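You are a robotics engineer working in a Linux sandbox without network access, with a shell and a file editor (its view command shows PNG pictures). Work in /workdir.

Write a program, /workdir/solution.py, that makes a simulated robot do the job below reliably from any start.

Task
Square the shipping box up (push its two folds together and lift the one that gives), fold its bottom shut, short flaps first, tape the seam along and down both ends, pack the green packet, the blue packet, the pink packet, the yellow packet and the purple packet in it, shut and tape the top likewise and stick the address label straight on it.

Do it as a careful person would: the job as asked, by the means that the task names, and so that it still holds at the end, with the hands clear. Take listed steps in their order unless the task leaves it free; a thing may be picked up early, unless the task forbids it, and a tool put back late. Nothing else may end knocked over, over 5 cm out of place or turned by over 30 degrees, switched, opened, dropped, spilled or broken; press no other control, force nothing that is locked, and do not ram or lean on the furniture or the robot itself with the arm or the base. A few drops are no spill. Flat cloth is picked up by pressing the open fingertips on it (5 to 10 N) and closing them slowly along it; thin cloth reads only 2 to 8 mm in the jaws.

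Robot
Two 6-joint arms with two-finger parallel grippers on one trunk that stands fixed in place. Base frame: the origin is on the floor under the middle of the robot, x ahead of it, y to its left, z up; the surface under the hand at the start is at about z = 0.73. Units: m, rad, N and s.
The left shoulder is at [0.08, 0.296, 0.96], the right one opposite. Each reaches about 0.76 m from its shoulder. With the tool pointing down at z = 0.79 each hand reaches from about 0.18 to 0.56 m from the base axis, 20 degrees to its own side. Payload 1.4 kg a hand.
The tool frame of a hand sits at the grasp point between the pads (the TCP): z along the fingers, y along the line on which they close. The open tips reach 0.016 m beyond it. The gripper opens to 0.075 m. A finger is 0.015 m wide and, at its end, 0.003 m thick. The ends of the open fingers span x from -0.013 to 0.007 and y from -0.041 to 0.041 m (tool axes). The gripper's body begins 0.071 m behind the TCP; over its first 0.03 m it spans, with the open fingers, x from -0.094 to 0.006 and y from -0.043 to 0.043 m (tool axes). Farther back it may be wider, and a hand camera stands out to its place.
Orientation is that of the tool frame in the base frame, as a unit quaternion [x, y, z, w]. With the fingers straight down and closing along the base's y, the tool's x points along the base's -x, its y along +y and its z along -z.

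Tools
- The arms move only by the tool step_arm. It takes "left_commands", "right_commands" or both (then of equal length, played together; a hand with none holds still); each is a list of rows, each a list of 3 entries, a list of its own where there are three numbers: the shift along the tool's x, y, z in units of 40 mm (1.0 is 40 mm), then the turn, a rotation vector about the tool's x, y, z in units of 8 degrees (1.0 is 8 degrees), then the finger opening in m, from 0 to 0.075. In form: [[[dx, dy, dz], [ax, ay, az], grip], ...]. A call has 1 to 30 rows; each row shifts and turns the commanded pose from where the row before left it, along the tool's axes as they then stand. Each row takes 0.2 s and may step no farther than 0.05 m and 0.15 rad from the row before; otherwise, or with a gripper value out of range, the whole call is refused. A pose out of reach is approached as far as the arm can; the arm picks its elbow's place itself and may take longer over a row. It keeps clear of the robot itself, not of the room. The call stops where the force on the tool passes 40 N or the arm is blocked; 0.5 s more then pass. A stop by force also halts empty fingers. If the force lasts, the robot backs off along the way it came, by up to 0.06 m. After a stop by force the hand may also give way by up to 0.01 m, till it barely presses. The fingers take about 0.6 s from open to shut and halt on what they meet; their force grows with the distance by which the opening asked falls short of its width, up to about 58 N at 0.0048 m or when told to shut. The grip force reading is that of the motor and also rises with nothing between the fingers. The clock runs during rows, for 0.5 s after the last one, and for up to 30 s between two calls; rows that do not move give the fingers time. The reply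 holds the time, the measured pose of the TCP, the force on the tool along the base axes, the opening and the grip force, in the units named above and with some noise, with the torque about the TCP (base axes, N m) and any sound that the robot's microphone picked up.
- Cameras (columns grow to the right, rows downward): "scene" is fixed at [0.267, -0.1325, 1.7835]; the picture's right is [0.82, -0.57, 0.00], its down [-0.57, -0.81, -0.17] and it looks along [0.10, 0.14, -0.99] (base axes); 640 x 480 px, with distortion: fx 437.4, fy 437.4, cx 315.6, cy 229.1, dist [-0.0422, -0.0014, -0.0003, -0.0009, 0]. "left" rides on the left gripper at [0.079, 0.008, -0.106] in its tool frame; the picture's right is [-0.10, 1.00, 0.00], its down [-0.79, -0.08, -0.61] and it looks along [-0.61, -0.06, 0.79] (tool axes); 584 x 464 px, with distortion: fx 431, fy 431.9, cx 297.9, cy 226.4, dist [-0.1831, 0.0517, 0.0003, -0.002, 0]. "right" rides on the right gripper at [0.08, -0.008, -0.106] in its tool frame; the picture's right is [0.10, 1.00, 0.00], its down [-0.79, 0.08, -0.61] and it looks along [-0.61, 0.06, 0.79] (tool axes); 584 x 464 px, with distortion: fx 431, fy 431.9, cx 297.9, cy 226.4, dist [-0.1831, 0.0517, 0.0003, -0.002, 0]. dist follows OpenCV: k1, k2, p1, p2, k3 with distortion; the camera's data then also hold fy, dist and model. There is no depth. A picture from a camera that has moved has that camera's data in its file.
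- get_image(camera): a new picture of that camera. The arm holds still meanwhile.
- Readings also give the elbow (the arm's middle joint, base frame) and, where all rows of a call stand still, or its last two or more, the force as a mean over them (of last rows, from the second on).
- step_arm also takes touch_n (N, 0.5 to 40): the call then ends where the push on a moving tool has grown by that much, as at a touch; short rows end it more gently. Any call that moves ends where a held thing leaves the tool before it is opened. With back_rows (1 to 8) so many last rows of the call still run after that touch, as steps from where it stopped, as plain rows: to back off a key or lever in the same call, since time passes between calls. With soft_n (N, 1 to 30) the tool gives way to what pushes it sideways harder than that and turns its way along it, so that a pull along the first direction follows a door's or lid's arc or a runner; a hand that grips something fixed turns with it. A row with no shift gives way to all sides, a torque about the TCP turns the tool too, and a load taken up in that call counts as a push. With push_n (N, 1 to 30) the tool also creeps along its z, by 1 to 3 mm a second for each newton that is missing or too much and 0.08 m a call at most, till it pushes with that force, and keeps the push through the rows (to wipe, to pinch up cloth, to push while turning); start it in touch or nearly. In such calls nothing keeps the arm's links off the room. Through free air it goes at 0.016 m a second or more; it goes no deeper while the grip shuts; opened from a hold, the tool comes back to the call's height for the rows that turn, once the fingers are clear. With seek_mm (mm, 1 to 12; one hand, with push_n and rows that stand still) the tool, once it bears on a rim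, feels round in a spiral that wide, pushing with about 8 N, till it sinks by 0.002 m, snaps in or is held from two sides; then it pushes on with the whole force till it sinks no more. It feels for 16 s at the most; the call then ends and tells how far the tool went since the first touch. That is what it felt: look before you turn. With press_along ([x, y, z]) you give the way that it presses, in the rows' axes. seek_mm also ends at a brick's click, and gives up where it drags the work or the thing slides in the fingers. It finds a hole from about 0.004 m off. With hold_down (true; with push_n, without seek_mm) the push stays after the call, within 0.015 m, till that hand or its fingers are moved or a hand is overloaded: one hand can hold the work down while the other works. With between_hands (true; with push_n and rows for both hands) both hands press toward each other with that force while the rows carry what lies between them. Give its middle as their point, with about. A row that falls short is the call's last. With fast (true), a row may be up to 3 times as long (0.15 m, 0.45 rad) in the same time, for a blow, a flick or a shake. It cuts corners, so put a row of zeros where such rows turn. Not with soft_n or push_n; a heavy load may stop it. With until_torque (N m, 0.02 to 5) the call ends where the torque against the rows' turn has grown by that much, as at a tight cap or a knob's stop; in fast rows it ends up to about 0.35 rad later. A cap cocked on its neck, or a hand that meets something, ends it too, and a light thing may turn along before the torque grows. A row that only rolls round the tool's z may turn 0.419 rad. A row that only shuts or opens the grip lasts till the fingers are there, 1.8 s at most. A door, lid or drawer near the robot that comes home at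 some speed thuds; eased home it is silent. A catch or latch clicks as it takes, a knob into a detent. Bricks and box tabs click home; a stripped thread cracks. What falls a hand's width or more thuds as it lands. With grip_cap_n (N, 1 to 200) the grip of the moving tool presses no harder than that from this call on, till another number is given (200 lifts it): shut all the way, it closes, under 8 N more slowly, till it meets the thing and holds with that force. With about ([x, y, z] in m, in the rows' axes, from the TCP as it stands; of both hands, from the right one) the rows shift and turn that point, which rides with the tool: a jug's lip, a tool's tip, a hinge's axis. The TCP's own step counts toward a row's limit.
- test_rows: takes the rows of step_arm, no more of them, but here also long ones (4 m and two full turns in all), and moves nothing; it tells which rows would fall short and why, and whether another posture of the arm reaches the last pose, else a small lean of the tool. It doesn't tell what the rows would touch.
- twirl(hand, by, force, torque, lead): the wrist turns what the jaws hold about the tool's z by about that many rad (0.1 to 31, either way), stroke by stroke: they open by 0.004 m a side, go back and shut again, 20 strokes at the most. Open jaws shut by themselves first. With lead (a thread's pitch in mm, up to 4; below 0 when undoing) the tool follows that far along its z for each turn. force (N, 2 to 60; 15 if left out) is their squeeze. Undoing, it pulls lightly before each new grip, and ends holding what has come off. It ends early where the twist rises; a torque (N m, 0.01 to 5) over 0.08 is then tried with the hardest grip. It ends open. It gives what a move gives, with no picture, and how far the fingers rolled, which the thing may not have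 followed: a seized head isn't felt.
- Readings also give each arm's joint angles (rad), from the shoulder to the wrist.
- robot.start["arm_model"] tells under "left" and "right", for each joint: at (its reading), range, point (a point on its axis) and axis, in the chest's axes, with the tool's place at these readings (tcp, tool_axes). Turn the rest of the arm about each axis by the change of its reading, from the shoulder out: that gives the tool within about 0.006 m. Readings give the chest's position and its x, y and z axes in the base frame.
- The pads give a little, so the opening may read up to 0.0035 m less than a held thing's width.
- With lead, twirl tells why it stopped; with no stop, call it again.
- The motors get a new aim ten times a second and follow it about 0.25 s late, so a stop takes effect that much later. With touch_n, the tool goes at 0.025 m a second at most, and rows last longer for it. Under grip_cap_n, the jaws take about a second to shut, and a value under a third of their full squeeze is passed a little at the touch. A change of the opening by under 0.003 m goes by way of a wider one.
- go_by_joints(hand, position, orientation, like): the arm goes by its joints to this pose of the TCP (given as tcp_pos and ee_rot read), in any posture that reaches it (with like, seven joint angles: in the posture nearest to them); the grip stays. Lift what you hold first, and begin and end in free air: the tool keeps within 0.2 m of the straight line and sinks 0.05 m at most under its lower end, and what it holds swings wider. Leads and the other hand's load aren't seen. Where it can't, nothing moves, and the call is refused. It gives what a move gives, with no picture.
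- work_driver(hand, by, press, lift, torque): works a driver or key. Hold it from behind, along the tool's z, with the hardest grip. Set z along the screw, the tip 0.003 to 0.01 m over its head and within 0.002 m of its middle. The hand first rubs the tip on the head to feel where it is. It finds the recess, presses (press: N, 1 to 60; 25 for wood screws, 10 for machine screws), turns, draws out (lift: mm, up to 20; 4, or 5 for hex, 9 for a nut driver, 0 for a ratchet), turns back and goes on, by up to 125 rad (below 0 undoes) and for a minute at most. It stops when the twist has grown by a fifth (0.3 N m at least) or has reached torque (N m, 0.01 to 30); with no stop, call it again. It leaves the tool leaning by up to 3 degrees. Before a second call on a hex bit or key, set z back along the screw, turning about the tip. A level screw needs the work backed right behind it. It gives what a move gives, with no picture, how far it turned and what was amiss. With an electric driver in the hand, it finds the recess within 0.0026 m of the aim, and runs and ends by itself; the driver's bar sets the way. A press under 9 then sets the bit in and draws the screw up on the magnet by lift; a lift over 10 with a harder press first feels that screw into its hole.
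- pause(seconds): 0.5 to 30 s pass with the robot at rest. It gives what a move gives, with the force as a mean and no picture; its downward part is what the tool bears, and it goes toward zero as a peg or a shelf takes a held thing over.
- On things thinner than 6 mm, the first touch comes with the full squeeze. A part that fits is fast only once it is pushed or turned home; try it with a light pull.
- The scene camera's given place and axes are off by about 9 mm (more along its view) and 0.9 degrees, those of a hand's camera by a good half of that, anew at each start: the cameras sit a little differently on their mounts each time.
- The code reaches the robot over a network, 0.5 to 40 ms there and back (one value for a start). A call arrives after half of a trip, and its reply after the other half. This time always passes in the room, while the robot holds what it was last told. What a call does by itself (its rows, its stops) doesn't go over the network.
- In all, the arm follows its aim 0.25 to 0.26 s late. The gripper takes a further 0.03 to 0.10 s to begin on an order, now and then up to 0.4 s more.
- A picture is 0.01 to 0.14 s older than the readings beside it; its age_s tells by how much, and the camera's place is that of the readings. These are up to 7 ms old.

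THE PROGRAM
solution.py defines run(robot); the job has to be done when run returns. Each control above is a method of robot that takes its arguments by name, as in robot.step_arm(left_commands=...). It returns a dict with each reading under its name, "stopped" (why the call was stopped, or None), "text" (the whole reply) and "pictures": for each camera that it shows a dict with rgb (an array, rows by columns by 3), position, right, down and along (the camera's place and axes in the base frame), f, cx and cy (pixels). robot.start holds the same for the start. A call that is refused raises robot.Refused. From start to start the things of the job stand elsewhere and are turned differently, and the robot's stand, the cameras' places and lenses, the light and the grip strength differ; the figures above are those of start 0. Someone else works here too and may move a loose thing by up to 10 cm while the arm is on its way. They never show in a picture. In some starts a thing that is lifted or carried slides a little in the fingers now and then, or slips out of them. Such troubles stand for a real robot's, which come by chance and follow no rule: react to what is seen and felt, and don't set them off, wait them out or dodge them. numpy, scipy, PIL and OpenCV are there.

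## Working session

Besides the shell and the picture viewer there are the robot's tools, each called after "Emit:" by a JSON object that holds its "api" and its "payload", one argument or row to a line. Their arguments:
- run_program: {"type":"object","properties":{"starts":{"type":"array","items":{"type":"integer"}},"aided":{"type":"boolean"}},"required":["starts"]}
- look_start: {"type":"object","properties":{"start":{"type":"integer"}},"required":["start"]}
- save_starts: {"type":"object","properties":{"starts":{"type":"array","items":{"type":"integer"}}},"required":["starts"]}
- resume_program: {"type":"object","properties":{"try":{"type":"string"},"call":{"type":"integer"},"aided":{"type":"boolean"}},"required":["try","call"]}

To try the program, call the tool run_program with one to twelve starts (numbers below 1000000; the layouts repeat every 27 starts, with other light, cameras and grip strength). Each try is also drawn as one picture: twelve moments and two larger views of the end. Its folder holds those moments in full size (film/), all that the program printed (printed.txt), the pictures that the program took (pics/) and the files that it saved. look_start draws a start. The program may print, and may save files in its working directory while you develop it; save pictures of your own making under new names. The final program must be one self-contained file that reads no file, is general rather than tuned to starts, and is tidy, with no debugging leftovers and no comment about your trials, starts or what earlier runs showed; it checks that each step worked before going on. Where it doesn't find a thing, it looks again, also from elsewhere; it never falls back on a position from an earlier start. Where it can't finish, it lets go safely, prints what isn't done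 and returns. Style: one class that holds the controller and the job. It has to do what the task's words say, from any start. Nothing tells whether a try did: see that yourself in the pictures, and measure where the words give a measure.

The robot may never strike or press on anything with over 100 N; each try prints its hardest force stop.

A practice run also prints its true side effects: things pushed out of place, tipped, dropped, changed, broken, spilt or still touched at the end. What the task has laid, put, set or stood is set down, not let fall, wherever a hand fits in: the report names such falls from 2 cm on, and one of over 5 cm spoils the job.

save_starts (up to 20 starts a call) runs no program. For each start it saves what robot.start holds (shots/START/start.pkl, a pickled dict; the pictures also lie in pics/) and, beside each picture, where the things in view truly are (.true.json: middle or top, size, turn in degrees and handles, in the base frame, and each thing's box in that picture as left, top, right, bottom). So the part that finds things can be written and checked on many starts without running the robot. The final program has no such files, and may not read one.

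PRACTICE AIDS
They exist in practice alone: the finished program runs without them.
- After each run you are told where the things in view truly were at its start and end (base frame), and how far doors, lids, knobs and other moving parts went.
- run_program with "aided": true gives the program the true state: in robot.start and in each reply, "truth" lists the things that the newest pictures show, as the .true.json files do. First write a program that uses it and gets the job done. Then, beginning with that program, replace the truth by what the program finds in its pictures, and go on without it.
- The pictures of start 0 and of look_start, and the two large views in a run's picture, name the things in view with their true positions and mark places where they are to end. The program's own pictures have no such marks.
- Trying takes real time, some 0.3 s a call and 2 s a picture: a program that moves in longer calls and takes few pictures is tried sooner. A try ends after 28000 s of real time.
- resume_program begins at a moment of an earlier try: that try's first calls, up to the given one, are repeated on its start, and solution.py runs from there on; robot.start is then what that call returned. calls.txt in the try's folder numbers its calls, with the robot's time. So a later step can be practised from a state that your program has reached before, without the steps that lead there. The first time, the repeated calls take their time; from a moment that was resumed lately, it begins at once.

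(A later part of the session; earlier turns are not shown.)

```bash
cd /workdir && cat src/30_calib* src/35_see* src/40_box*
```

```text
    # ---------------------------------------------------------------- cameras

    def camera_pose(self, name, q=None):
        place, rot = self.mount[name]
        if name == "scene":
            return place, rot
        tcp, tool = self.pose_at(name, self.joints(name) if q is None else q)
        return tcp + tool @ place, tool @ rot

    def look(self, name):
        """A new picture, with the calibrated place of its camera."""
        place, rot = self.camera_pose(name)
        view = dict(name=name, rgb=np.ascontiguousarray(self.robot.get_image(camera=name)["pictures"][name]["rgb"]),
                    place=place, rot=rot, q=None if name == "scene" else self.joints(name))
        return dict(view, clear=self.clear_of_robot(view))

    def project(self, view, points):
        """Pixels of points; those behind the camera or far outside its lens come out negative."""
        matrix, (k1, k2, p1, p2, _) = self.lens[view["name"]]
        local = (points - view["place"]) @ view["rot"]
        depth = np.maximum(local[..., 2], 1e-3)
        x, y = local[..., 0] / depth, local[..., 1] / depth
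        r2 = x * x + y * y
        gain = 1 + k1 * r2 + k2 * r2 * r2
        u = (x * gain + 2 * p1 * x * y + p2 * (r2 + 2 * x * x)) * matrix[0, 0] + matrix[0, 2]
        v = (y * gain + 2 * p2 * x * y + p1 * (r2 + 2 * y * y)) * matrix[1, 1] + matrix[1, 2]
        return np.where((r2 < 1.5)[..., None], np.stack([u, v], -1), -99.0)

    def undistort(self, view, pixels):
        matrix, dist = self.lens[view["name"]]
        pixels = np.asarray(pixels, float).reshape(-1, 1, 2)
        return cv2.undistortPointsIter(pixels, matrix, dist, None, None, (3, 30, 1e-6))[:, 0]

    def rays(self, view, pixels):
        flat = self.undistort(view, pixels)
        rays = np.c_[flat, np.ones(len(flat))] @ view["rot"].T
        return rays / np.linalg.norm(rays, axis=1)[:, None]

    def on_plane(self, view, pixels, height):
        rays = self.rays(view, pixels)
        return view["place"] + rays * ((height - view["place"][2]) / rays[:, 2:])

    def clear_of_robot(self, view):
        """Mask of the pixels that the arms do not cover."""
        mask, focal = np.full(view["rgb"].shape[:2], 255, np.uint8), self.lens[view["name"]][0][0, 0]
        for hand in HANDS:
            if hand == view["name"]:
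                own = dict(zip(("place", "rot"), self.mount[hand]), name=hand)
                for side in (1, -1):
                    pixels = self.project(own, (FINGER + Y * self.state[hand + "_finger_gap"] / 2) * [1, side, 1])
                    cv2.fillConvexPoly(mask, cv2.convexHull(pixels[pixels[:, 1] > 0].astype(np.int32)), 0)
                mask[int(0.77 * len(mask)):] = 0
                continue
            balls = self.body(hand, self.joints(hand))
            sizes = focal * (1.3 * balls[:, 3] + 0.016) / np.maximum((balls[:, :3] - view["place"]) @ view["rot"][:, 2], 0.05)
            for (u, v), size in zip(self.project(view, balls[:, :3]), sizes):
                if u != -99:
                    cv2.circle(mask, (int(u), int(v)), int(size), 0, -1)
        return mask

    # ---------------------------------------------------------------- calibration

    def find_tracks(self, views):
        """Features seen in three or more views: rows of (view, point, x, y) and a first guess of the points."""
        sift, matcher = cv2.SIFT_create(1500, contrastThreshold=0.012, enable_precise_upscale=True), cv2.BFMatcher()
        found = []
        for view in views:
            grey = cv2.cvtColor(view["rgb"], cv2.COLOR_RGB2GRAY)
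            keys, codes = sift.detectAndCompute(grey, view["clear"])
            found.append((self.undistort(view, [key.pt for key in keys]), np.sqrt(codes / codes.sum(1)[:, None])))
        parent = {}

        def root(node):
            while parent.setdefault(node, node) != node:
                node = parent[node]
            return node

        for i, (flat_i, codes_i) in enumerate(found):
            for k, (flat_k, codes_k) in enumerate(found[:i]):
                pairs = np.array([(a.queryIdx, a.trainIdx) for a, b in matcher.knnMatch(codes_i, codes_k, k=2)
                                  if a.distance < 0.75 * b.distance])
                if len(pairs) < 10:
                    continue
                good = cv2.findEssentialMat(flat_i[pairs[:, 0]], flat_k[pairs[:, 1]], np.eye(3), cv2.RANSAC, 0.999, 0.0025)[1]
                if good is not None and good.sum() >= 10:
                    for a, b in pairs[good[:, 0] > 0]:
                        parent[root((i, a))] = root((k, b))
        groups = {}
        for node in list(parent):
            groups.setdefault(root(node), []).append(node)
        rows, points = [], []
        for group in groups.values():
            if len(group) < 3 or len({i for i, _ in group}) < len(group):
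                continue
            rays = np.array([unit(views[i]["rot"] @ np.r_[found[i][0][a], 1]) for i, a in group])
            eyes = np.array([views[i]["place"] for i, _ in group])
            across = np.eye(3) - rays[:, :, None] * rays[:, None]
            if np.linalg.eigvalsh(across.sum(0))[0] < 0.03:
                continue
            point = np.linalg.solve(across.sum(0), np.einsum("nij,nj->i", across, eyes))
            agree = np.sum((point - eyes) * rays, 1) / np.linalg.norm(point - eyes, axis=1)
            if 0.65 < point[2] < 1.15 and agree.min() > np.cos(0.14):
                rows += [(i, len(points), *found[i][0][a]) for i, a in group]
                points.append(point)
        return np.array(rows), np.array(points)

    def adjust(self, views, rows, points):
        """Bundle adjustment for the joints' offsets and the cameras' mounts. Returns the points that fit well."""
        count = len(views)
        cam, pt, seen = rows[:, 0].astype(int), rows[:, 1].astype(int), rows[:, 2:]
        places, rots = np.array([v["place"] for v in views]), np.array([v["rot"] for v in views])
        given = dict(self.mount)
        slot = {"left": 6 * count, "right": 6 * count + 12, "scene": 6 * count + 24}
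        arm_spread = np.r_[np.radians([1.5, 0.7, 0.7, 2.5, 2.5, 3.0]), 0.004, 0.004, 0.007, np.radians([0.35] * 3)]
        spread = np.r_[arm_spread, arm_spread, [0.01] * 3, np.radians([0.8] * 3)]
        unknown = np.zeros(30)
        for i in range(30):
            arm = points[pt] - places[cam]
            local = np.einsum("nji,nj->ni", rots[cam], arm)
            error = (local[:, :2] / local[:, 2:] - seen) * 430
            lens = np.zeros((len(local), 2, 3))
            lens[:, 0, 0] = lens[:, 1, 1] = 430 / local[:, 2]
            lens[:, :, 2] = -430 * local[:, :2] / local[:, 2:] ** 2
            by_point = lens @ rots[cam].transpose(0, 2, 1)
            by_cam = np.concatenate([-by_point, by_point @ skew(arm)], 2)
            size = np.linalg.norm(error, axis=1)
            scale = max(0.5, 20 * 0.78 ** i)
            weight = (1 / (1 + (size / scale) ** 2) / scale ** 2)[:, None, None]
            normal, slope = np.zeros((6 * count + 30, 6 * count + 30)), np.zeros(6 * count + 30)
            point_normal, point_slope = np.tile(np.eye(3) * 100, (len(points), 1, 1)), np.zeros((len(points), 3))
            np.add.at(point_normal, pt, weight * by_point.transpose(0, 2, 1) @ by_point)
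            np.add.at(point_slope, pt, np.einsum("nij,ni->nj", by_point * weight, error))
            link = np.zeros((count + 5, len(points), 6, 3))
            link[cam, pt] = weight * by_cam.transpose(0, 2, 1) @ by_point
            for k, view in enumerate(views):
                name, own = view["name"], slice(6 * k, 6 * k + 6)
                jac = (by_cam * np.sqrt(weight))[cam == k].reshape(-1, 6)
                normal[own, own] += jac.T @ jac
                slope[own] += jac.T @ (error * np.sqrt(weight[:, 0]))[cam == k].ravel()
                place, rot = self.camera_pose(name, view["q"])
                jac = np.zeros((6, len(slope)))
                jac[:, own] = np.eye(6)
                if name == "scene":
                    jac[:, slot[name]:] = -np.eye(6)
                    trust = np.full(6, 1e4)
                else:
                    _, tool, pivots, spins = self.forward(name, self.true_joints(name, view["q"]))
                    jac[:, slot[name]:slot[name] + 6] = -np.vstack([cross(spins, place - pivots).T, spins.T])
                    jac[:, slot[name] + 6:slot[name] + 12] = -np.kron(np.eye(2), tool)
                    trust = 1 / np.r_[[0.0007] * 3, np.radians([0.12] * 3)]
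                jac *= trust[:, None]
                normal += jac.T @ jac
                slope += jac.T @ (np.r_[places[k] - place, turn_of(rots[k] @ rot.T)] * trust)
            normal[-30:, -30:] += np.diag(spread ** -2.0)
            slope[-30:] += unknown / spread ** 2
            inverse = np.linalg.inv(point_normal)
            reduced = (link @ inverse).transpose(0, 2, 1, 3).reshape(len(slope), -1)
            link = link.transpose(0, 2, 1, 3).reshape(len(slope), -1)
            step = -np.linalg.solve(normal - reduced @ link.T, slope - reduced @ point_slope.ravel())
            points = points - np.einsum("nij,nj->ni", inverse, point_slope + (link.T @ step).reshape(-1, 3))
            moves = step[:-30].reshape(-1, 6)
            places, rots = places + moves[:, :3], Rotation.from_rotvec(moves[:, 3:]).as_matrix() @ rots
            unknown += step[-30:]
            self.offset = {"left": unknown[:6].copy(), "right": unknown[12:18].copy()}
            for name, change in (("left", unknown[6:12]), ("right", unknown[18:24]), ("scene", unknown[24:])):
                self.mount[name] = (given[name][0] + change[:3], turn(change[3:]) @ given[name][1])
        for view, place, rot in zip(views, places, rots):
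            view["place"], view["rot"] = place, rot
        self.check(np.median(np.bincount(cam[size < 1.5], minlength=count)) > 15, "the pictures don't fit together")
        return points[np.bincount(pt[size < 1.5], minlength=len(points)) > 2]

    def calibrate(self):
        """Look at the table from many postures and work out where the hands and the cameras truly are."""
        self.offset = {hand: np.zeros(6) for hand in HANDS}
        self.swing(left=PARK, right=PARK)
        views = [self.look("scene")]
        for hand in HANDS:
            for q in TOUR - np.eye(6)[0] * (0.3 if hand == "left" else 0.0):
                self.swing(**{hand: q})
                views.append(self.look(hand))
            self.swing(**{hand: PARK})
        return views, self.adjust(views, *self.find_tracks(views))

    def shift_frame(self, rot, shift, views):
        """Restate the arms, the scene camera and the views in a frame moved by rot and shift."""
        self.base = (rot @ self.base[0], rot @ self.base[1] + shift)
        self.mount["scene"] = (rot @ self.mount["scene"][0] + shift, rot @ self.mount["scene"][1])
        for view in views:
            view["place"], view["rot"] = rot @ view["place"] + shift, rot @ view["rot"]

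    # ---------------------------------------------------------------- finding outlines

    @staticmethod
    def sample(image, pixels):
        pixels = pixels.astype(np.float32)
        return cv2.remap(image, pixels[..., 0], pixels[..., 1], cv2.INTER_LINEAR)

    def plan(self, view, image, height):
        """An image of a view as it falls on a level plane."""
        return self.sample(image, self.project(view, np.stack(np.broadcast_arrays(PLAN_X[:, None], PLAN_Y, height), -1)))

    @staticmethod
    def colours(view):
        """For each pixel the logarithms of red and of blue over green, and of blue."""
        if "colours" not in view:
            logs = np.log(cv2.GaussianBlur(view["rgb"].astype(np.float32), (0, 0), 0.7) + 5)
            view["colours"] = np.dstack([logs[..., ::2] - logs[..., 1:2], logs[..., 2]])
        return view["colours"]

    def table_grey(self, views):
        """The commonest greyish colour on the table in a camera's views."""
        middle = (np.abs(PLAN_X - 0.5) < 0.22)[:, None] & (np.abs(PLAN_Y - 0.17) < 0.42)
        seen = np.vstack([self.plan(view, self.colours(view), TABLE)[middle & (self.plan(view, view["clear"], TABLE) == 255)]
                          for view in views])
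        grey = np.array([0.05, -0.02])
        for radius in (0.15, 0.1, 0.06, 0.04):
            grey = np.median(seen[np.linalg.norm(seen[:, :2] - grey[:2], axis=1) < radius], 0)
        return grey.astype(np.float32)

    def likeness(self, view, name):
        """How much each pixel looks like a thing, from 0 to 1."""
        colours = self.colours(view) - self.grey[view["name"]]
        if name == "label":
            return np.clip(0.35 + colours[..., 2] / 0.8, 0, 1)
        size = np.hypot(*HUES[name])
        u, v = np.float32(HUES[name] / size)
        along, off = colours[..., 0] * u + colours[..., 1] * v, np.abs(colours[..., 0] * v - colours[..., 1] * u)
        return np.float32(np.clip(1.5 * along / size - 0.5, 0, 1) * np.clip(2 - off / (0.02 + 0.17 * np.abs(along)), 0, 1))

    @staticmethod
    def cover(view, blocks, height):
        """The cells of a plan that blocks cover in a view."""
        cells, eye = np.zeros((len(PLAN_X), len(PLAN_Y)), np.uint8), view["place"]
        for centre, rot, half in blocks:
            corners = centre + (CORNERS * half) @ rot.T - eye
            flat = eye + corners * (height - eye[2]) / np.minimum(corners[:, 2:], -0.01)
            polygon = np.round((flat[:, 1::-1] - [PLAN_Y[0], PLAN_X[0]]) / CELL * 8).astype(np.int32)
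            cv2.fillConvexPoly(cells, cv2.convexHull(polygon), 1, shift=3)
        return cells

    def in_sight(self, view, hiders, height):
        """The cells of a plan that neither the robot nor anything higher hides."""
        higher = [block for block in hiders if block[0][2] + np.abs(block[1][2]) @ block[2] > height + 0.01]
        return np.float32((self.plan(view, view["clear"], height) == 255) & (self.cover(view, higher, height) == 0))

    def search(self, name, view, shape, guess, turns, reach, hiders):
        """Where near a guess (x, y, yaw) a shape best covers the thing's colour: the score, the share in sight and the place."""
        height = np.mean([centre[2] for centre, _, _ in shape(*guess)])
        known = self.in_sight(view, hiders, height)
        seen = self.plan(view, self.likeness(view, name), height) * known
        for turns, reach in ((turns, reach), (np.arange(-9, 10, 3), 0.03)):
            found = []
            near = (np.hypot(PLAN_X[:, None] - guess[0], PLAN_Y - guess[1]) <= reach).astype(np.uint8)
            row, column = int((guess[0] - PLAN_X[0]) / CELL), int((guess[1] - PLAN_Y[0]) / CELL)
            for turned in turns:
                inside = self.cover(view, shape(guess[0], guess[1], guess[2] + turned), height)
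                ring = cv2.dilate(inside, np.ones((7, 7), np.uint8)) - inside
                ring[row, column] |= 1 - inside[row, column]
                left, top, width, depth = cv2.boundingRect(inside + ring)
                window = np.s_[top:top + depth, left:left + width]
                total = partial(cv2.filter2D, ddepth=-1, anchor=(column - left, row - top), borderType=cv2.BORDER_CONSTANT)
                scores = total(seen - 0.35 * known, kernel=np.float32(inside[window])) - total(seen, kernel=np.float32(ring[window]))
                _, score, _, (k, i) = cv2.minMaxLoc(scores, near)
                found.append((score / (0.65 * inside.sum() + 1),
                              (guess[0] + (i - row) * CELL, guess[1] + (k - column) * CELL, guess[2] + turned)))
            score, guess = max(found)
        inside = self.cover(view, shape(*guess), height)
        return score, (known * inside).sum() / max(inside.sum(), 1), np.array(guess)

    @staticmethod
    def first_hit(eye, points, blocks):
        """How far along the way from the eye to each point the nearest block begins; infinite where there is none."""
        centres, rots, halves = blocks
        start, way = (eye - centres)[:, None] @ rots, (points - eye) @ rots + 1e-12
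        ends = np.array([(sign * halves[:, None] - start) / way for sign in (1, -1)])
        enter, leave = ends.min(0).max(-1), ends.max(0).min(-1)
        return np.where((enter < leave) & (leave > 0), enter, np.inf).min(0)

    @staticmethod
    def edge_points(blocks, spacing=0.007):
        """Points along the edges of blocks, and the edges' directions."""
        points, directions = [], []
        for centre, rot, half in blocks:
            for axis in range(3):
                count = int(2 * half[axis] / spacing + 0.5)
                shares = np.eye(3)[axis] * ((2 * np.arange(count) + 1) / max(count, 1))[:, None]
                points.append(centre + ((CORNERS[CORNERS[:, axis] < 0, None] + shares) * half).reshape(-1, 3) @ rot.T)
                directions.append(np.tile(rot[:, axis], (4 * count, 1)))
        return np.vstack(points), np.vstack(directions)

    def find_edges(self, name, view, points, directions, blocks, hiders, reach):
        """Of the points on the outline in a view: their indices, the outward directions, and how far out the true edge lies."""
        eye, sides = view["place"], cross(directions, points - view["place"])
        sides /= np.linalg.norm(sides, axis=1)[:, None]
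        covered = [np.isfinite(self.first_hit(eye, points + sides * offset, blocks)) for offset in (-0.0002, 0.0002)]
        sides *= np.where(covered[0], 1, -1)[:, None]
        index = np.flatnonzero(covered[0] != covered[1])
        step = np.linalg.norm(points.mean(0) - eye) / self.lens[view["name"]][0][0, 0] / 2
        offsets = step * np.arange(-int(reach / step) - 7, int(reach / step) + 8)
        if len(index):
            index = index[np.isinf(self.first_hit(eye, points[index] + sides[index] * 0.004, blocks))]
        if len(index):
            index = index[(self.first_hit(eye, points[index], hiders) > 0.99) & (
                self.sample(view["clear"], self.project(view, points[index, None] + sides[index, None] * offsets[::4, None])) == 255).all(1)]
        if not len(index):
            return index, sides[index], np.zeros(0), np.zeros(0)
        pixels = self.project(view, points[index, None] + sides[index, None] * offsets[:, None])
        sums = np.cumsum(self.sample(self.likeness(view, name), pixels), 1)
        within = (sums[:, 5:-5] - sums[:, :-10]) / 5
        drop = np.maximum(within - (sums[:, 10:] - sums[:, 5:-5]) / 5, 0)
        rgb = self.sample(view["rgb"].astype(np.float32), pixels)
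        slope = np.linalg.norm(rgb[:, 7:-3] - rgb[:, 4:-6], axis=2)
        merit = (drop + 0.1 * within) * slope * np.exp(-0.5 * (offsets[5:-5] / reach) ** 2)
        best, rows = np.clip(merit.argmax(1), 1, merit.shape[1] - 2), np.arange(len(index))
        before, peak, after = (slope[rows, best + k] for k in (-1, 0, 1))
        nudge = np.clip((after - before) / np.maximum(2 * (2 * peak - before - after), 1e-3), -1, 1)
        weights = np.maximum(np.clip(4 * drop[rows, best] - 0.6, 0, 1), 0.5 * within[rows, best] * (peak > 25))
        return index, sides[index], offsets[best + 5] + step * (0.5 + nudge), weights

    def fit(self, name, views, shape, guess, spread, hiders):
        """Adjust the values of a shape till its outline lies on the thing's edges. Returns them and the share that does."""
        values, spread = np.array(guess, float), np.array(spread, float)
        for reach in (0.016, 0.011, 0.007, 0.005, 0.004):
            blocks = shape(*values)
            points, directions = self.edge_points(blocks)
            moves = np.stack([self.edge_points(shape(*values + step))[0] - points for step in np.diag(spread) / 100], -1) * 100
            index, sides, offsets, weights = (np.concatenate(part) for part in zip(
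                *[self.find_edges(name, view, points, directions, stack(blocks), stack(hiders), reach) for view in views]))
            jac, step = np.einsum("ni,nik->nk", sides, moves[index]), np.zeros(len(values))
            for scale in np.array([1.0, 0.6, 0.4, 0.3, 0.3]) * reach:
                trust = weights / (1 + ((offsets - jac @ step) / scale) ** 2) ** 2 / 0.003 ** 2
                step = np.linalg.solve(jac.T * trust @ jac + np.eye(len(step)), jac.T * trust @ offsets + (guess - values) / spread)
            values = values + step * spread
        return values, (weights * (np.abs(offsets - jac @ step) < 0.0025)).sum() / max(len(index), 20)

    # ---------------------------------------------------------------- the box's shape

    @staticmethod
    def panels(box):
        """Blocks of the four walls, the bottom's flaps and the top's. Axes: along the crease, away from it, outward."""
        lean = np.array([-np.cos(np.radians(box.skew)), np.sin(np.radians(box.skew)), 0])
        side = np.array([lean[1], -lean[0], 0])
        along, outward = np.array([lean, -lean, X, -X]), np.array([side, -side, -Y, Y])
        middle = np.array([X * LENGTH, -X * LENGTH, -lean * WIDTH, lean * WIDTH]) / 2 + outward * CARD / 2
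        span = np.array([WIDTH, WIDTH, LENGTH, LENGTH]) / 2
        blocks = [(middle[i], np.column_stack([along[i], Z, outward[i]]), (span[i], HALF_HEIGHT[i], CARD / 2)) for i in range(4)]
        for end, up in enumerate((-Z, Z)):
            for i, angle in enumerate(np.radians(box.flaps[end])):
                away, face = up * np.cos(angle) - outward[i] * np.sin(angle), outward[i] * np.cos(angle) + up * np.sin(angle)
                blocks.append((middle[i] + up * HALF_HEIGHT[i] + away * FLAP / 2, np.column_stack([along[i], away, face]),
                               (span[i] - 0.003, FLAP / 2, CARD / 2)))
        return [(box.centre + box.rot @ centre, box.rot @ rot, np.array(half)) for centre, rot, half in blocks]

    def set_on_table(self, box, lift=0.0):
        """The same box with its lowest corner on the table, or so far above it."""
        lowest = min(centre[2] - np.abs(rot[2]) @ half for centre, rot, half in self.panels(box))
        return box._replace(centre=box.centre + Z * (TABLE + lift - lowest))

    def lying_box(self, x, y, yaw, skew=2):
        """The open box on its front wall, with its bottom toward the robot."""
        return self.set_on_table(Box(np.array([x, y, 0.0]), about(Z, yaw) @ np.column_stack([Y, Z, X]), skew, np.zeros((2, 4))))

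    def slid(self, x, y, swing):
        """States of the box as it slides to a place, swinging round."""
        box = self.box
        return [box._replace(centre=box.centre + ([x, y, box.centre[2]] - box.centre) * share, rot=about(Z, swing * share) @ box.rot)
                for share in np.linspace(0, 1, 5)]

    def side_for(self, hand, pair):
        """Of two facing walls or flaps, the one on that hand's side."""
        return max(pair, key=lambda index: SIDE[hand] * self.panels(self.box)[index][0][1])

    def upper_end(self):
        return int(self.box.rot[2, 2] > 0)

    def upper_flap(self, box, index):
        return self.panels(box)[4 + 4 * self.upper_end() + index]

    def flap_angle(self, pair):
        return self.box.flaps[self.upper_end(), pair[0]]

    def with_flaps(self, pair, angle):
        """The box with a pair of its upper flaps at an angle."""
        flaps = self.box.flaps.copy()
        flaps[self.upper_end(), pair] = angle
        return self.box._replace(flaps=flaps)

    def seam(self):
        """The middle of the box's upper face, and axes along the seam (away and to the left), across it and up."""
        along = self.box.rot[:, 0] * np.sign(self.box.rot[:, 0] @ [1, 1, 0])
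        return self.box.centre + Z * (HALF_HEIGHT[2] + CARD / 2), about(Z, heading(along))

    def inside(self, along, across, height):
        middle, frame = self.seam()
        return np.r_[middle[:2], FLOOR] + frame @ [along, across, height]
```

```bash
cd /workdir && cat src/42_find* src/45_square*
```

```text
    # ---------------------------------------------------------------- finding the things

    def get_bearings(self):
        """Calibrate the arms and the cameras, and find the box, the table's edge and the things on it."""
        self.fixed, self.box, self.things = list(FIXED), None, {}
        views, points = self.calibrate()
        self.grey = {name: self.table_grey([view for view in views if view["name"] == name]) for name in self.lens}
        rot, shift = self.level(views)
        self.shift_frame(rot, shift, views)
        self.fixed.append(self.find_leaflet(points @ rot.T + shift))
        for name in ("label", "gun", *PACKETS):
            anywhere = np.array([PLAN_X.mean(), PLAN_Y.mean(), HEIGHTS[name]]), UPRIGHT
            found = self.locate(name, views[:1], anywhere, 1.0)
            found = self.locate(name, views, found.pose, 0.01, 1) if found.sure else self.locate(name, views, anywhere, 1.0)
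            self.check(found.sure, "the %s isn't in sight" % name)
            self.things[name] = found.pose
        self.gun_home, self.edge = self.things["gun"], self.find_table_edge(views[0])
        self.fixed.append((np.array([self.edge - 0.23, 0.77, 0.5]), UPRIGHT, np.array([0.2, 0.3, 0.47])))  # furniture beside the robot

    def level(self, views):
        """Find the flat box, and tilt the frame till the box lies level on the table. Returns the turn and the shift."""
        score, _, guess = self.search("box", views[0], lambda *values: self.panels(self.lying_box(*values)),
                                      (PLAN_X.mean(), PLAN_Y.mean(), 0), range(-45, 46, 10), 0.4, self.fixed)
        box = self.lying_box(*guess)
        values, share = self.fit("box", views, lambda *values: self.panels(box._replace(
            centre=box.centre + values[:3], rot=turn(values[3:]) @ box.rot)), np.zeros(6), [0.02] * 3 + [0.05] * 3, self.fixed)
        self.check(score > 0.5 and share > 0.5, "the flat box isn't in sight")
        rot = turn(values[3:] * [-1, -1, 0])
        self.box = self.lying_box(*guess[:2] + values[:2], guess[2] + np.degrees(values[5]))
        return rot, self.box.centre - rot @ (box.centre + values[:3])

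    def find_leaflet(self, points):
        """The leaflet that leans behind the work, as a wide wall through the features on it."""
        points, best = points[(points[:, 0] > self.box.centre[0] + 0.15) & (points[:, 2] > TABLE + 0.04) & (points[:, 1] > -0.12)], []
        for _ in range(300 * (len(points) > 8)):
            a, b, c = points[self.random.choice(len(points), 3, replace=False)]
            normal = unit(cross(b - a, c - a) + 1e-9)
            on = points[np.abs((points - a) @ normal) < 0.004]
            if abs(normal[0]) > 0.6 and len(on) > len(best):
                best = on
        self.check(len(best) >= 8, "the leaflet isn't in sight")
        normal = np.linalg.svd(best - best.mean(0))[2][2]
        rot = axes(Z - normal * normal[2], Y - normal * normal[1])
        foot = best.mean(0) - rot[:, 2] * (best[:, 2].mean() - TABLE) / rot[2, 2]
        return foot + rot @ [0.003, 0, 0.17], rot, np.array([0.003, 0.33, 0.17])

    def find_table_edge(self, view):
        """How far ahead the table begins: the farthest long line with something darker on its near side."""
        known = self.in_sight(view, self.solids(), TABLE) * (self.cover(view, self.panels(self.box), TABLE) == 0)
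        bright, columns = self.plan(view, self.colours(view)[..., 2], TABLE), np.flatnonzero(np.abs(PLAN_Y - 0.2) < 0.38)
        steps = np.where(np.minimum(known[3:], known[:-3]) > 0, np.minimum(bright[3:] - bright[:-3], 0.3), 0.0)
        lines = [(steps[np.round(row + slope * (columns - columns.mean())).astype(int), columns].mean(), PLAN_X[row + 2])
                 for row in range(15, int((self.box.centre[0] - PLAN_X[0]) / CELL)) for slope in np.linspace(-0.07, 0.07, 15)]
        return max([x for strength, x in lines if strength > max(0.06, 0.9 * max(lines)[0])], default=0.2)

    def locate(self, name, views, expected, reach, searched=None):
        """Search some of the views within reach of an expected pose, or state of the box, and fit the outline in all."""
        hiders, most = self.solids(but=[name]), {"box": 30, "gun": 180}.get(name, 90) * (reach > 0.02)
        spread = [0.01, 0.01, 8, 8][:4 if name == "box" and not expected.flaps.any() and expected.skew > 20 else 3]

        def pose(x, y, yaw, skewed=0.0):
            centre, rot = np.array([x, y, expected[0][2]]), about(Z, yaw) @ expected[1]
            return self.set_on_table(Box(centre, rot, expected.skew + skewed, expected.flaps)) if name == "box" else (centre, rot)

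        def shape(*values):
            return self.panels(pose(*values)) if name == "box" else placed(OUTLINES[name], *pose(*values))

        score, seen, place = max((self.search(name, view, shape, (*expected[0][:2], 0), range(-most, most + 1, 12), reach, hiders)
                                  for view in views[:searched]), key=lambda found: found[0] + 0.3 * found[1])
        values, share = self.fit(name, views, shape, [*place, 0][:len(spread)], spread, hiders)
        return Sighting(seen > 0.25 and score > 0.3 * seen and share > 0.5, score / max(seen, 0.25) + 2 * share, seen, pose(*values))

    def follow(self, name, views, tolerance):
        """Look for a thing where it is expected, then all round. Notes its pose if that is off by more than a tolerance.

        Returns the share of it that is in sight, and whether it has moved or gone.
        """
        states = [self.box, *self.maybe] if name == "box" else [self.things[name]]
        dropped = states if name == "box" else [(np.r_[states[0][0][:2], HEIGHTS[name]], states[0][1])]
        for guesses, reach in ((states, 0.01), (dropped, 0.15 if name == "box" else 0.5)):
            found = max((self.locate(name, views, guess, reach) for guess in guesses), key=lambda found: found[:2])
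            if found.sure or found.seen < 0.5 and name not in self.lost:
                break
            self.lost.add(name)
        if not found.sure:
            return 0.0, name in self.lost
        self.lost.discard(name)
        turned = np.linalg.norm(turn_of(found.pose[1] @ states[0][1].T))
        off = np.linalg.norm(found.pose[0] - states[0][0]) + turned * (0.1 if name in ("box", "gun") else 0.03)
        if off > tolerance and name == "box":
            self.box = found.pose
        elif off > tolerance:
            self.things[name] = found.pose
        return found.seen, off > max(tolerance, 0.007)

    def survey(self, name, views, tolerance):
        """Follow a thing in some views and the others in the first. Returns its share in sight, and which have moved."""
        seen, moved = self.follow(name, views, tolerance)
        others = [other for other in ("box", *self.things) if other != name and other not in self.holding.values()]
        return seen, [name] * moved + [other for other in others if self.follow(other, views[:1], 0.015)[1] and other not in self.lost]

    def take_stock(self, name="box"):
        """Bring the poses up to date. Till the wanted thing is well in sight, the arms make way and then look for themselves."""
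        for count, hand in enumerate((None, None) + HANDS * 3):
            if count == 1:
                self.park()
            around = (self.box if name == "box" else self.things[name])[0]
            views = [self.look("scene")] + (self.peek(hand, around + self.random.normal(0, 0.012 * count, 3) * [1, 1, 0]) if hand else [])
            if self.survey(name, views, 0.0)[0] > (0.6 if count == 0 else 0.3):
                self.maybe = []
                return
        raise Setback("the %s isn't in sight" % name)

    def confirm(self, name, hand):
        """See that things are where they were; a small one is also looked at from the hand that goes for it."""
        views = [self.look(camera) for camera in (["scene"] if name == "box" else ["scene", hand])]
        moved = self.survey(name, views, 0.015 if name == "box" else 0.0)[1]
        self.check(not moved, "not where it was: " + ", ".join(moved))

    def peek(self, hand, point, bearing=None):
        """A picture of a point from a hand, if it finds a place for it. A bearing is the wished direction of view, as a heading."""
        scene, (eye, lens) = self.blocks(), self.mount[hand]
        wish = heading(point - ARM_ROOT * [1, SIDE[hand], 1]) if bearing is None else bearing

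        def judge(floor, yaw, pitch, roll, distance):
            camera = about(Z, yaw) @ about(Y, 90 + pitch) @ about(Z, roll)
            place, tool = point - camera[:, 2] * distance, camera @ lens.T
            hidden = self.first_hit(place, (point + 0.1 * (place - point))[None], scene)[0] < 1
            score, route, path = self.rate(hand, [Way(place - tool @ eye, tool, self.grip[hand])], [scene], None, floor)
            return score - hidden, route, path

        choice = self.best_of(judge, [wish - 45, 25, -180, 0.22], [wish + 45, 85 if bearing is None else 50, 180, 0.4])
        if choice.score < 0.7:
            return []
        self.travel(OTHER[hand], PARK)
        self.travel(hand, choice.path[0])
        return [self.look(hand)]

    def park(self):
        for hand in sorted(HANDS, key=lambda hand: -self.pose(hand)[0][2]):
            self.travel(hand, PARK)

    # ---------------------------------------------------------------- squaring

    @staticmethod
    def fold_frame(box):
        """The point on the table under the lying box's left fold, and axes that run ahead, to the left and up."""
        frame = about(Z, heading(box.rot[:, 0]) - 90)
        return np.r_[box.centre[:2], TABLE] + frame @ Y * (LENGTH + WIDTH * np.cos(np.radians(box.skew))) / 2, frame

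    def on_folds(self, box, skew, tilt, force=0.0, out=0.0, lifts=(0.0045, 0.0045), down=0.0):
        """Waypoints for shut fingertips that push the two folds together, with the box so skewed and its front wall so tilted.

        As it opens, the box is drawn toward the middle, where the right arm can follow it.
        """
        origin, frame = self.fold_frame(box)
        left = LENGTH * np.array([0, np.cos(np.radians(tilt)), np.sin(np.radians(tilt))])
        right = WIDTH * np.array([0, -np.cos(np.radians(skew - tilt)), np.sin(np.radians(skew - tilt))])
        drawn = np.clip(origin[1] - 0.3, 0, 0.115) * np.clip((skew - max(30, box.skew)) / 60, 0, 1)
        hinge, apart, opened = origin - frame @ Y * (LENGTH + drawn), unit(left - right), np.clip((skew - 20) / 100, 0, 1.1)
        return dict(left=touch(hinge + frame @ (left + apart * [1, 1, 0] * out + Z * lifts[0]),
                               frame @ leaning(10, -27 - 13 * opened, 15), 0.0, -frame @ apart * force - Z * down),
                    right=touch(hinge + frame @ (right - apart * out + Z * lifts[1]),
                                frame @ leaning(24 - 4 * opened, 29 + opened, -18), 0.0, frame @ apart * force - Z * down))

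    def plan_square(self, box, but=()):
        """How well both arms can follow the folds of a lying box."""
        ways, skew = partial(self.on_folds, box), box.skew * (box.skew > 20)
        steps = [ways(skew, 0, 0, 0.02 if skew else 0.012, (0.03, 0.03)), ways(skew, 0), ways(max(skew, 38), 14), ways(75, 19),
                 ways(135, 33), ways(88, 0.7, 0, 0.035)]
        scenes = [self.blocks(but=["box", *but])] * len(steps)
        return {hand: Choice(*self.rate(hand, [step[hand] for step in steps], scenes), None) for hand in HANDS}

    def lay_out(self):
        """Bring the flat box to where it can be squared, with the gun out of the way."""
        def states(x, y, yaw):
            return self.slid(x, y, yaw + 90 - heading(self.box.rot[:, 0]))

        def room(*values):
            way = states(*values)
            squared = self.lying_box(*way[-1].centre[:2], values[2], 90)
            return min(self.box_room(way, ["gun"]), self.box_room([squared], ["gun"]),
                       *(choice.score for choice in self.plan_square(way[-1], ["gun"]).values()))

        here = (*self.box.centre[:2], heading(self.box.rot[:, 0]) - 90)
        low, high = np.array([0.31, 0.13, -15]), np.array([0.44, 0.29, 15])
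        values = self.best_of(lambda floor, *values: (room(*values), None, None), low, high, (0.385, 0.2, 0), 200, cost=0.3 / (high - low)).values
        stay = room(*here) > min(room(*values), 1) - 0.25 and np.all((low - 0.01 < here) & (here < high + 0.01))
        way = states(*(here if stay else values))
        self.stow_gun(max(self.fold_frame(box)[0][1] for box in way) + 0.08)
        if not stay:
            self.slide_flat(way)

    def slide_flat(self, states):
        """Press on the flat box with both hands and draw it over the table."""
        start, end = self.fold_frame(states[0]), self.fold_frame(states[-1])

        def route(x, y, *angles):
            return [touch(origin + frame @ [x, y, z], frame @ leaning(*angles), 0.0, -Z * push) for (origin, frame), z, push in (
                (start, 0.04, 0), (start, 0.018, 0), (start, 0.009, 3), (end, 0.009, 3), (end, 0.04, 0))]

        scenes, cost = [self.blocks(but=["box"])] * 5, np.array([2, 2, 0, 0, 0])
        choices = dict(left=self.choose("left", route, [-0.09, -0.1, 0, -20, -40], [0.0, -0.03, 40, 30, 40], scenes,
                                        first=[-0.03, -0.04, 15, 0, 0], cost=cost),
                       right=self.choose("right", route, [-0.09, -0.37, 0, -20, -40], [0.0, -0.24, 40, 30, 40], scenes,
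                                         first=[-0.03, -0.28, 15, 20, 0], cost=cost))
        self.approach("box", **choices)
        self.box, self.maybe = states[-1], []
        for k, speed in ((1, 0.08), (2, 0.02), (3, 0.05), (4, 0.06)):
            self.move(speed, **{hand: choice.route[k] for hand, choice in choices.items()})
        self.take_stock()

    def span(self):
        return np.linalg.norm(self.tips("left") - self.tips("right"))

    def pop_open(self, ways, height):
        """Push the flat box's folds together and lift them till the walls give. The right fingertip goes so high on its fold."""
        self.move_both(0.02, [ways(0, 0, 0, 0.012, (0.002, 0.002), 2)])
        level = np.array([self.tips(hand)[2] for hand in HANDS]) - TABLE + [0.0, height]
        lifted = partial(ways, 0, 0, out=0.003, lifts=level + [0.03, 0.026])
        self.move_both(0.02, [ways(0, 0, 0, 0.012, level + 0.001), ways(0, 0, 1, 0.003, level), ways(0, 0, 5, 0.003, level)])
        for speed, force in ((0.04, 7), (0.1, 12)):
            if self.span() > 0.395:
                self.move_both(speed, [lifted(force)])
        before = self.span()
        if before > 0.395:
            self.move_both(0.1, [lifted(27)] * 2)
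            self.move_both(0.05, [ways(27, 11, 22), ways(38, 14, 11)])
            if 0.33 < self.span() < before - 0.008:
                return True
            if self.span() > 0.33:
                self.move_both(0.06, [ways(0, 0, 5, 0.003, level + 0.01), ways(0, 0, 2, 0.003, level + 0.001), ways(0, 0, 0, 0.014, level + 0.003)])
        self.move_both(0.08, [ways(0, 0, 0, 0.014, (0.04, 0.04))])
        return False

    def open_box(self, height):
        """Open the box far beyond square and hold it there till the creases have set, so that it springs back to square."""
        box, ways = self.box, partial(self.on_folds, self.box)
        self.approach("box", **self.plan_square(box))
        self.maybe = [self.lying_box(*np.mean([way.place[:2] for way in ways(skew, 0).values()], 0), heading(box.rot[:, 0]) - 90, skew)
                      for skew in (2, 30, 50, 70, 110, 90)]
        if box.skew > 20:
            self.move_both(0.04, [ways(box.skew, 0, 0, 0.015), ways(box.skew, 0, 3), ways(box.skew + 5, 10, 4)])
        elif not self.pop_open(ways, height):
            return
        self.move_both(0.09, [ways(*step) for step in ((55, 16, 6), (75, 19, 4), (95, 23, 3), (115, 28, 3), (135, 33, 4))
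                              if step[0] > box.skew + 10])
        self.state = self.robot.pause(seconds=8)
        self.move_both(0.09, [ways(120, 26, 2), ways(108, 17, 1.5), ways(96, 6, 1), ways(90, 0.7, 0.3), ways(88, 0.7, 0, 0.035),
                              ways(88, 0.7, 0, 0.035, (0.025, 0.025))])
        self.box = self.maybe.pop()

    def square(self):
        """Square the box up; it ends lying on its front wall."""
        self.take_stock()
        for height in (0.006, 0.0075, 0.0045, 0.006):
            if self.box.skew > 82 or abs(self.box.rot[2, 2]) > 0.5:
                return
            if self.box.skew < 20:
                self.lay_out()
            self.open_box(height)
            self.take_stock()
        self.check(self.box.skew > 82, "the box doesn't stay square")
```

```bash
cd /workdir && cat src/50_turn* src/55_flaps*
```

```text
    # ---------------------------------------------------------------- turning the box

    def rolled(self, pair, x, y, bearing):
        """States of the box as it is lifted, rolled a quarter turn away and set down, with its axis on a new bearing."""
        box, axis = self.box, self.panels(self.box)[self.side_for("left", pair)][1][:, 2]
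        return [self.set_on_table(box._replace(centre=box.centre + ([x, y, 0] - box.centre) * share,
                                               rot=about(Z, (bearing - heading(axis)) * share) @ about(axis, 90 * share) @ box.rot), lift)
                for share, lift in zip(ROLLING, LIFTS)]

    def plan_roll(self, pair, states):
        """Routes that hold the box between two walls as in a lathe: open fingertips drive it and shut ones are a pivot.

        Till flaps keep the box square, the driving fingertips have to lie across the creases.
        """
        scenes, raised = [self.blocks(state) for state in states], 0.015 * (pair == LONG and abs(self.box.rot[2, 2]) < 0.5)
        grips = {hand: [(centre + rot @ [0, raised, CARD / 2 + 0.025 * (k in (0, len(states) - 1))], rot)
                        for k, (centre, rot, _) in enumerate(self.panels(state)[self.side_for(hand, pair)] for state in states)]
                 for hand in HANDS}

        def drive(hand, spin, *leans):
            return [touch(point, rot @ about(Z, spin) @ about(Y, 180 + np.interp(share, [0, 1], leans)), OPEN)
                    for (point, rot), share in zip(grips[hand], ROLLING)]

        def pivot(hand, spin, across, down):
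            return [touch(point, about(Z, heading(-rot[:, 2]) + across) @ about(Y, 90 + down) @ about(Z, spin), 0.0)
                    for point, rot in grips[hand]]

        plans = []
        for driver in HANDS:
            resting = self.choose(OTHER[driver], partial(pivot, OTHER[driver]), [-110, -35, 0], [110, 35, 40], scenes, tries=200)
            for spin, play in ((90, 30), (-90, 30)) if pair == SHORT else ((0, 60), (-110, 60), (110, 60)):
                plans.append({OTHER[driver]: resting, driver: self.choose(
                    driver, partial(drive, driver), [spin - play, -42, -42], [spin + play, 42, 42], scenes, tries=150)})
                if plans[-1][driver].score >= min(resting.score, 0.9):
                    break
            if min(choice.score for choice in plans[-1].values()) > 0.9:
                break
        return max(plans, key=lambda plan: min(choice.score for choice in plan.values()))

    def roll_box(self, pair, first):
        """Roll the box a quarter turn, to a place near a first choice."""
        _, values, choices = self.find_spot(lambda *values: self.box_room(self.rolled(pair, *values)),
                                            lambda *values: self.plan_roll(pair, self.rolled(pair, *values)),
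                                            [0.31, 0.08, first[2] - 15], [0.45, 0.26, first[2] + 15], first)
        self.approach("box", **choices)
        self.box, self.maybe = self.rolled(pair, *values)[-1], [self.box]
        routes = {hand: choice.route for hand, choice in choices.items()}
        pressed = {hand: [way._replace(push=unit(far.place + far.rot[:, 2] * 0.015 - way.place - way.rot[:, 2] * 0.015) * SQUEEZE)
                          for way, far in zip(routes[hand], routes[OTHER[hand]])] for hand in HANDS}
        self.move(0.04, **{hand: [routes[hand][1], pressed[hand][1]] for hand in HANDS})
        self.move(0.08, **{hand: route[2:-1] for hand, route in pressed.items()})
        self.move(0.05, **{hand: route[-2:] for hand, route in routes.items()})
        self.take_stock()

    def stand_on_top(self):
        """Turn the squared box till its bottom is up."""
        self.square()
        if self.box.rot[2, 2] > -0.5:
            self.roll_box(SHORT, (0.38, 0.15, 90))
        self.check(self.box.rot[2, 2] < -0.5, "the box hasn't turned")

    def turn_over(self):
        """Turn the box onto an end wall and on till it stands on its bottom."""
        self.take_stock()
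        if self.box.rot[2, 2] < -0.5:
            self.roll_box(LONG, (0.39, 0.16, 107))
        if abs(self.box.rot[2, 2]) < 0.5:
            self.roll_box(LONG, (0.38, 0.11, 115))
        self.check(self.box.rot[2, 2] > 0.5, "the box hasn't turned")

    def plan_steer(self, states):
        """The best route for either hand that pinches an upright long flap and slides the box."""
        states = [states[0], *states, states[-1]]
        scenes, plans = [self.blocks(state) for state in states], []

        def route(index, spin, along, lean):
            return [touch(centre + rot @ [along, FLAP / 2 - depth, 0], axes(-rot[:, 1], rot[:, 2] * spin) @ about(Y, lean), 0.04)
                    for (centre, rot, _), depth in zip((self.upper_flap(state, index) for state in states), [-0.025] + [0.02] * 5 + [-0.025])]

        for hand in HANDS:
            for index in LONG:
                plans += [(hand, self.choose(hand, partial(route, index, spin), [-0.08, -60], [0.08, 60], scenes, tries=40)) for spin in (1, -1)]
        return dict([max(plans, key=lambda plan: plan[1].score)])

    def steer(self, states):
        (hand, choice), = self.plan_steer(states).items()
        if choice.score < 0.5:
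            states = self.slid(*states[2].centre[:2], np.degrees(turn_of(states[2].rot @ states[0].rot.T)[2]))
            (hand, choice), = self.plan_steer(states).items()
        self.approach("box", **{hand: choice})
        self.box, self.maybe = states[-1], states[:-1:2]
        self.move(0.07, **{hand: choice.route[1]})
        self.fingers(4, **{hand: 0.0})
        self.move(0.1, wait=1, **{hand: [way._replace(opening=0.0) for way in choice.route[2:-1]]})
        self.fingers(3, **{hand: 0.04})
        self.move(0.1, **{hand: choice.route[-1]})
        self.take_stock()

    def bring_box(self, low, high, first, fit, plan):
        """Steer the box to a place and a heading of its seam where it has room and is fit for the work, unless it is so already.

        fit() rates the box's place quickly and plan() finds routes for it. Returns those for the place it ends in.
        """
        def states(x, y, bearing):
            return self.slid(x, y, bearing - heading(self.seam()[1][:, 0]))

        def room(*values):
            way = states(*values)
            with self.supposing(way[-1]):
                suited = fit()
            return min(self.box_room(way), suited)

        def routes(*values):
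            with self.supposing(states(*values)[-1]):
                return plan()

        wanted = 0.6
        for _ in range(4):
            if fit() > wanted or self.flap_angle(LONG) > 20:
                choices = plan()
                if min(choice.score for choice in choices.values()) > wanted or self.flap_angle(LONG) > 20:
                    return choices
            score, first, _ = self.find_spot(room, routes, low, high, first)
            wanted = min(wanted, score - 0.25)
            self.check(score > 0, "there is no room to work on the box")
            self.steer(states(*first))
        raise Setback("the box doesn't get to its place")

    # ---------------------------------------------------------------- flaps

    def fold_tracks(self, pair, onward):
        """States of the box as two facing flaps fold together, and for each hand the point of its flap and the push on it.

        The pushes cancel. They trail the flaps' turn, so that the flap that stands more upright bears the greater moment.
        """
        angles = np.maximum((0, 0, 14, 30, 48, *onward), self.flap_angle(pair))
        states, reach = [self.with_flaps(pair, angle) for angle in angles], REACH[pair[0]]
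        tracks = {hand: [] for hand in HANDS}
        for k, (state, angle) in enumerate(zip(states, angles)):
            for hand in HANDS:
                centre, rot, half = self.upper_flap(state, self.side_for(hand, pair))
                push = rot @ [0, np.interp(angle, [0, 30, 60, 100], [0.1, 0.5, 0.5, 0.0]), -1] * np.interp(angle, *CREASE) * (k > 1)
                tracks[hand].append((centre + rot @ [0, reach - FLAP / 2, 0.003 if k else 0.025], push * 2 * half[0] / reach))
        return states, tracks

    def bend(self, hand, pair):
        """How far a flap is folded, by the place of the fingertips on it."""
        centre, rot, _ = self.upper_flap(self.with_flaps(pair, 0), self.side_for(hand, pair))
        _, up, outward = (self.tips(hand) - centre) @ rot + Y * FLAP / 2
        return np.degrees(np.arctan2(-outward, up))

    def plan_fold(self, hand, pair, states, track, others):
        """A route on which the shut fingertips follow a track on their flap."""
        outward = self.panels(self.box)[self.side_for(hand, pair)][1][:, 2]
        along = cross(Z, outward)
        angles = np.array([state.flaps[self.upper_end(), pair[0]] for state in states])

        def route(spin, twist, *leans):
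            inward, sideways = np.interp(angles, [0, 92, 145], leans[:3]), np.interp(angles, [0, 92, 145], leans[3:])
            return [touch(point, about(outward, sideways[k]) @ about(along, inward[k]) @ axes(-Z, along)
                          @ about(Z, spin + twist * angles[k] / angles[-1]), 0.0, push) for k, (point, push) in enumerate(track)]

        scenes, plans = [self.blocks(state) for state in states], []
        for spin in (165, 90, 150, 0, -90):
            plans.append(self.choose(hand, route, [spin - 45, -40, 40, 10, -15, -45, -45, -30], [spin + 45, 40, 70, 60, 40, 45, 45, 30],
                                     scenes, others, first=[spin, 0, 52, 40, 18, 0, 0, 0], tries=250))
            if plans[-1].score > 0.85:
                break
        return max(plans, key=lambda plan: plan.score)

    def plan_short(self):
        """Routes for both hands; the first keeps to its own side of the box."""
        states, tracks = self.fold_tracks(SHORT, (72, 92, (92 + OVERFOLD) / 2, OVERFOLD))
        middle, frame = self.seam()
        fence = np.array([(*middle + frame @ [0.016, b, h], 0, 0) for b in np.arange(-0.08, 0.09, 0.02) for h in np.arange(0, 0.2, 0.02)])
        right = self.plan_fold("right", SHORT, states, tracks["right"], [fence] * len(states))
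        return dict(right=right, left=self.plan_fold("left", SHORT, states, tracks["left"], [self.body("right", q, 0.0) for q in right.path]))

    def fold_short(self):
        """Fold both short flaps and hold them far down inside till they stay."""
        self.take_stock()
        if self.flap_angle(SHORT) >= 90:
            return
        choices = self.bring_box([0.32, 0.04, 68], [0.41, 0.22, 100], (0.36, 0.11, 82), lambda: 1.0, self.plan_short)
        self.approach("box", **choices)
        routes, hold = {hand: choice.route for hand, choice in choices.items()}, 15 if self.flap_angle(SHORT) else 10
        self.move(0.07, **{hand: route[1:] for hand, route in routes.items()})
        bends = [self.bend(hand, SHORT) for hand in HANDS]
        bent = min(bends) > OVERFOLD - 14
        if bent:
            self.state = self.robot.pause(seconds=hold)
        self.box = self.with_flaps(SHORT, 90)._replace(skew=90) if bent else self.with_flaps(SHORT, 0.5 * min(bends))
        self.move(0.1, **{hand: [way._replace(push=np.zeros(3)) for way in route[-2:3:-1] + route[:1] * (hold > 10)]
                          for hand, route in routes.items()})
        self.check(bent, "the short flaps don't go down")

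    def astride(self, point, slant, pitch, push=np.zeros(3), opening=0.0, tilt=0.0):
        """The right hand with its right fingertip on a point and the other, raised by a tilt, toward the far side of the seam."""
        tool = self.seam()[1] @ about(Z, slant) @ about(X, tilt) @ about(Y, 90 + pitch)
        return touch(point + tool[:, 1] * opening / 2, tool, opening, np.r_[push, cross(tool @ [0, -opening / 2, 0.015], push)])

    def plan_long(self):
        """Routes for both hands; the right one ends with its fingers spread on both flaps, clear of the tape's start.

        Fingertips stick on card, so the hand tilts to lift the one that travels as the fingers spread.
        """
        states, tracks = self.fold_tracks(LONG, (68, 90, 90, 90, 90))
        along = self.seam()[1][:, 0]
        shares = [state.flaps[self.upper_end(), LONG[0]] / 90 for state in states]
        openings, tilts = [0.0] * (len(states) - 2) + [SPREAD] * 2, [0] * (len(states) - 3) + [10, 10, 0]

        def route(shift, slant, pitch, first_slant, first_pitch):
            return [self.astride(point + along * shift, np.interp(share, [0, 1], [first_slant, slant]),
                                 np.interp(share, [0, 1], [first_pitch, pitch]), push * (1 + 0.015 * tilt), opening, tilt)
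                    for (point, push), share, opening, tilt in zip(tracks["right"], shares, openings, tilts)]

        right = self.choose("right", route, [0.0, 42, 42, 55, 10], [0.08, 54, 75, 90, 25], [self.blocks(state) for state in states],
                            [None] * (len(states) - 1) + [self.gun_sweep(slice(5))], first=[0.05, 50, 62, 65, 18], tries=400,
                            cost=np.array([1, 0.003, 0.008, 0, 0]))
        left = self.plan_fold("left", LONG, states, [(point + along * right.values[0], push) for point, push in tracks["left"]],
                              [self.body("right", q, opening) for q, opening in zip(right.path, openings)])
        return dict(right=right, left=left)

    def fold_long(self, choices):
        """Fold both long flaps and leave the right hand holding them. They catch on short flaps that have sprung back."""
        self.approach("box", **choices)
        left, right = choices["left"].route, choices["right"].route
        self.move(0.06, left=left[1:5], right=right[1:5])
        if min(self.bend(hand, LONG) for hand in HANDS) < 25:
            self.move(0.08, left=left[1::-1], right=right[1::-1])
            self.box = self.with_flaps(SHORT, 65)
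            raise Setback("the long flaps catch on the short ones")
        self.box, self.springy = self.with_flaps(LONG, 90), self.flap_angle(LONG) < 90
        self.move(0.06, left=left[5:7], right=right[5:7])
        self.check(min(self.bend(hand, LONG) for hand in HANDS) > 75, "the long flaps don't shut")
        self.move(0.06, right=[Way(*(a + (b - a) * share for a, b in zip(*right[7:9]))) for share in np.minimum(np.arange(8) / 5, 1)]
                  + [self.bear_down("right", right[-1], 13.5)])
        off = left[-1]._replace(push=np.zeros(3))
        self.move(0.06, left=[off, off._replace(place=off.place - off.rot[:, 2] * 0.02 + Z * 0.01)])
```

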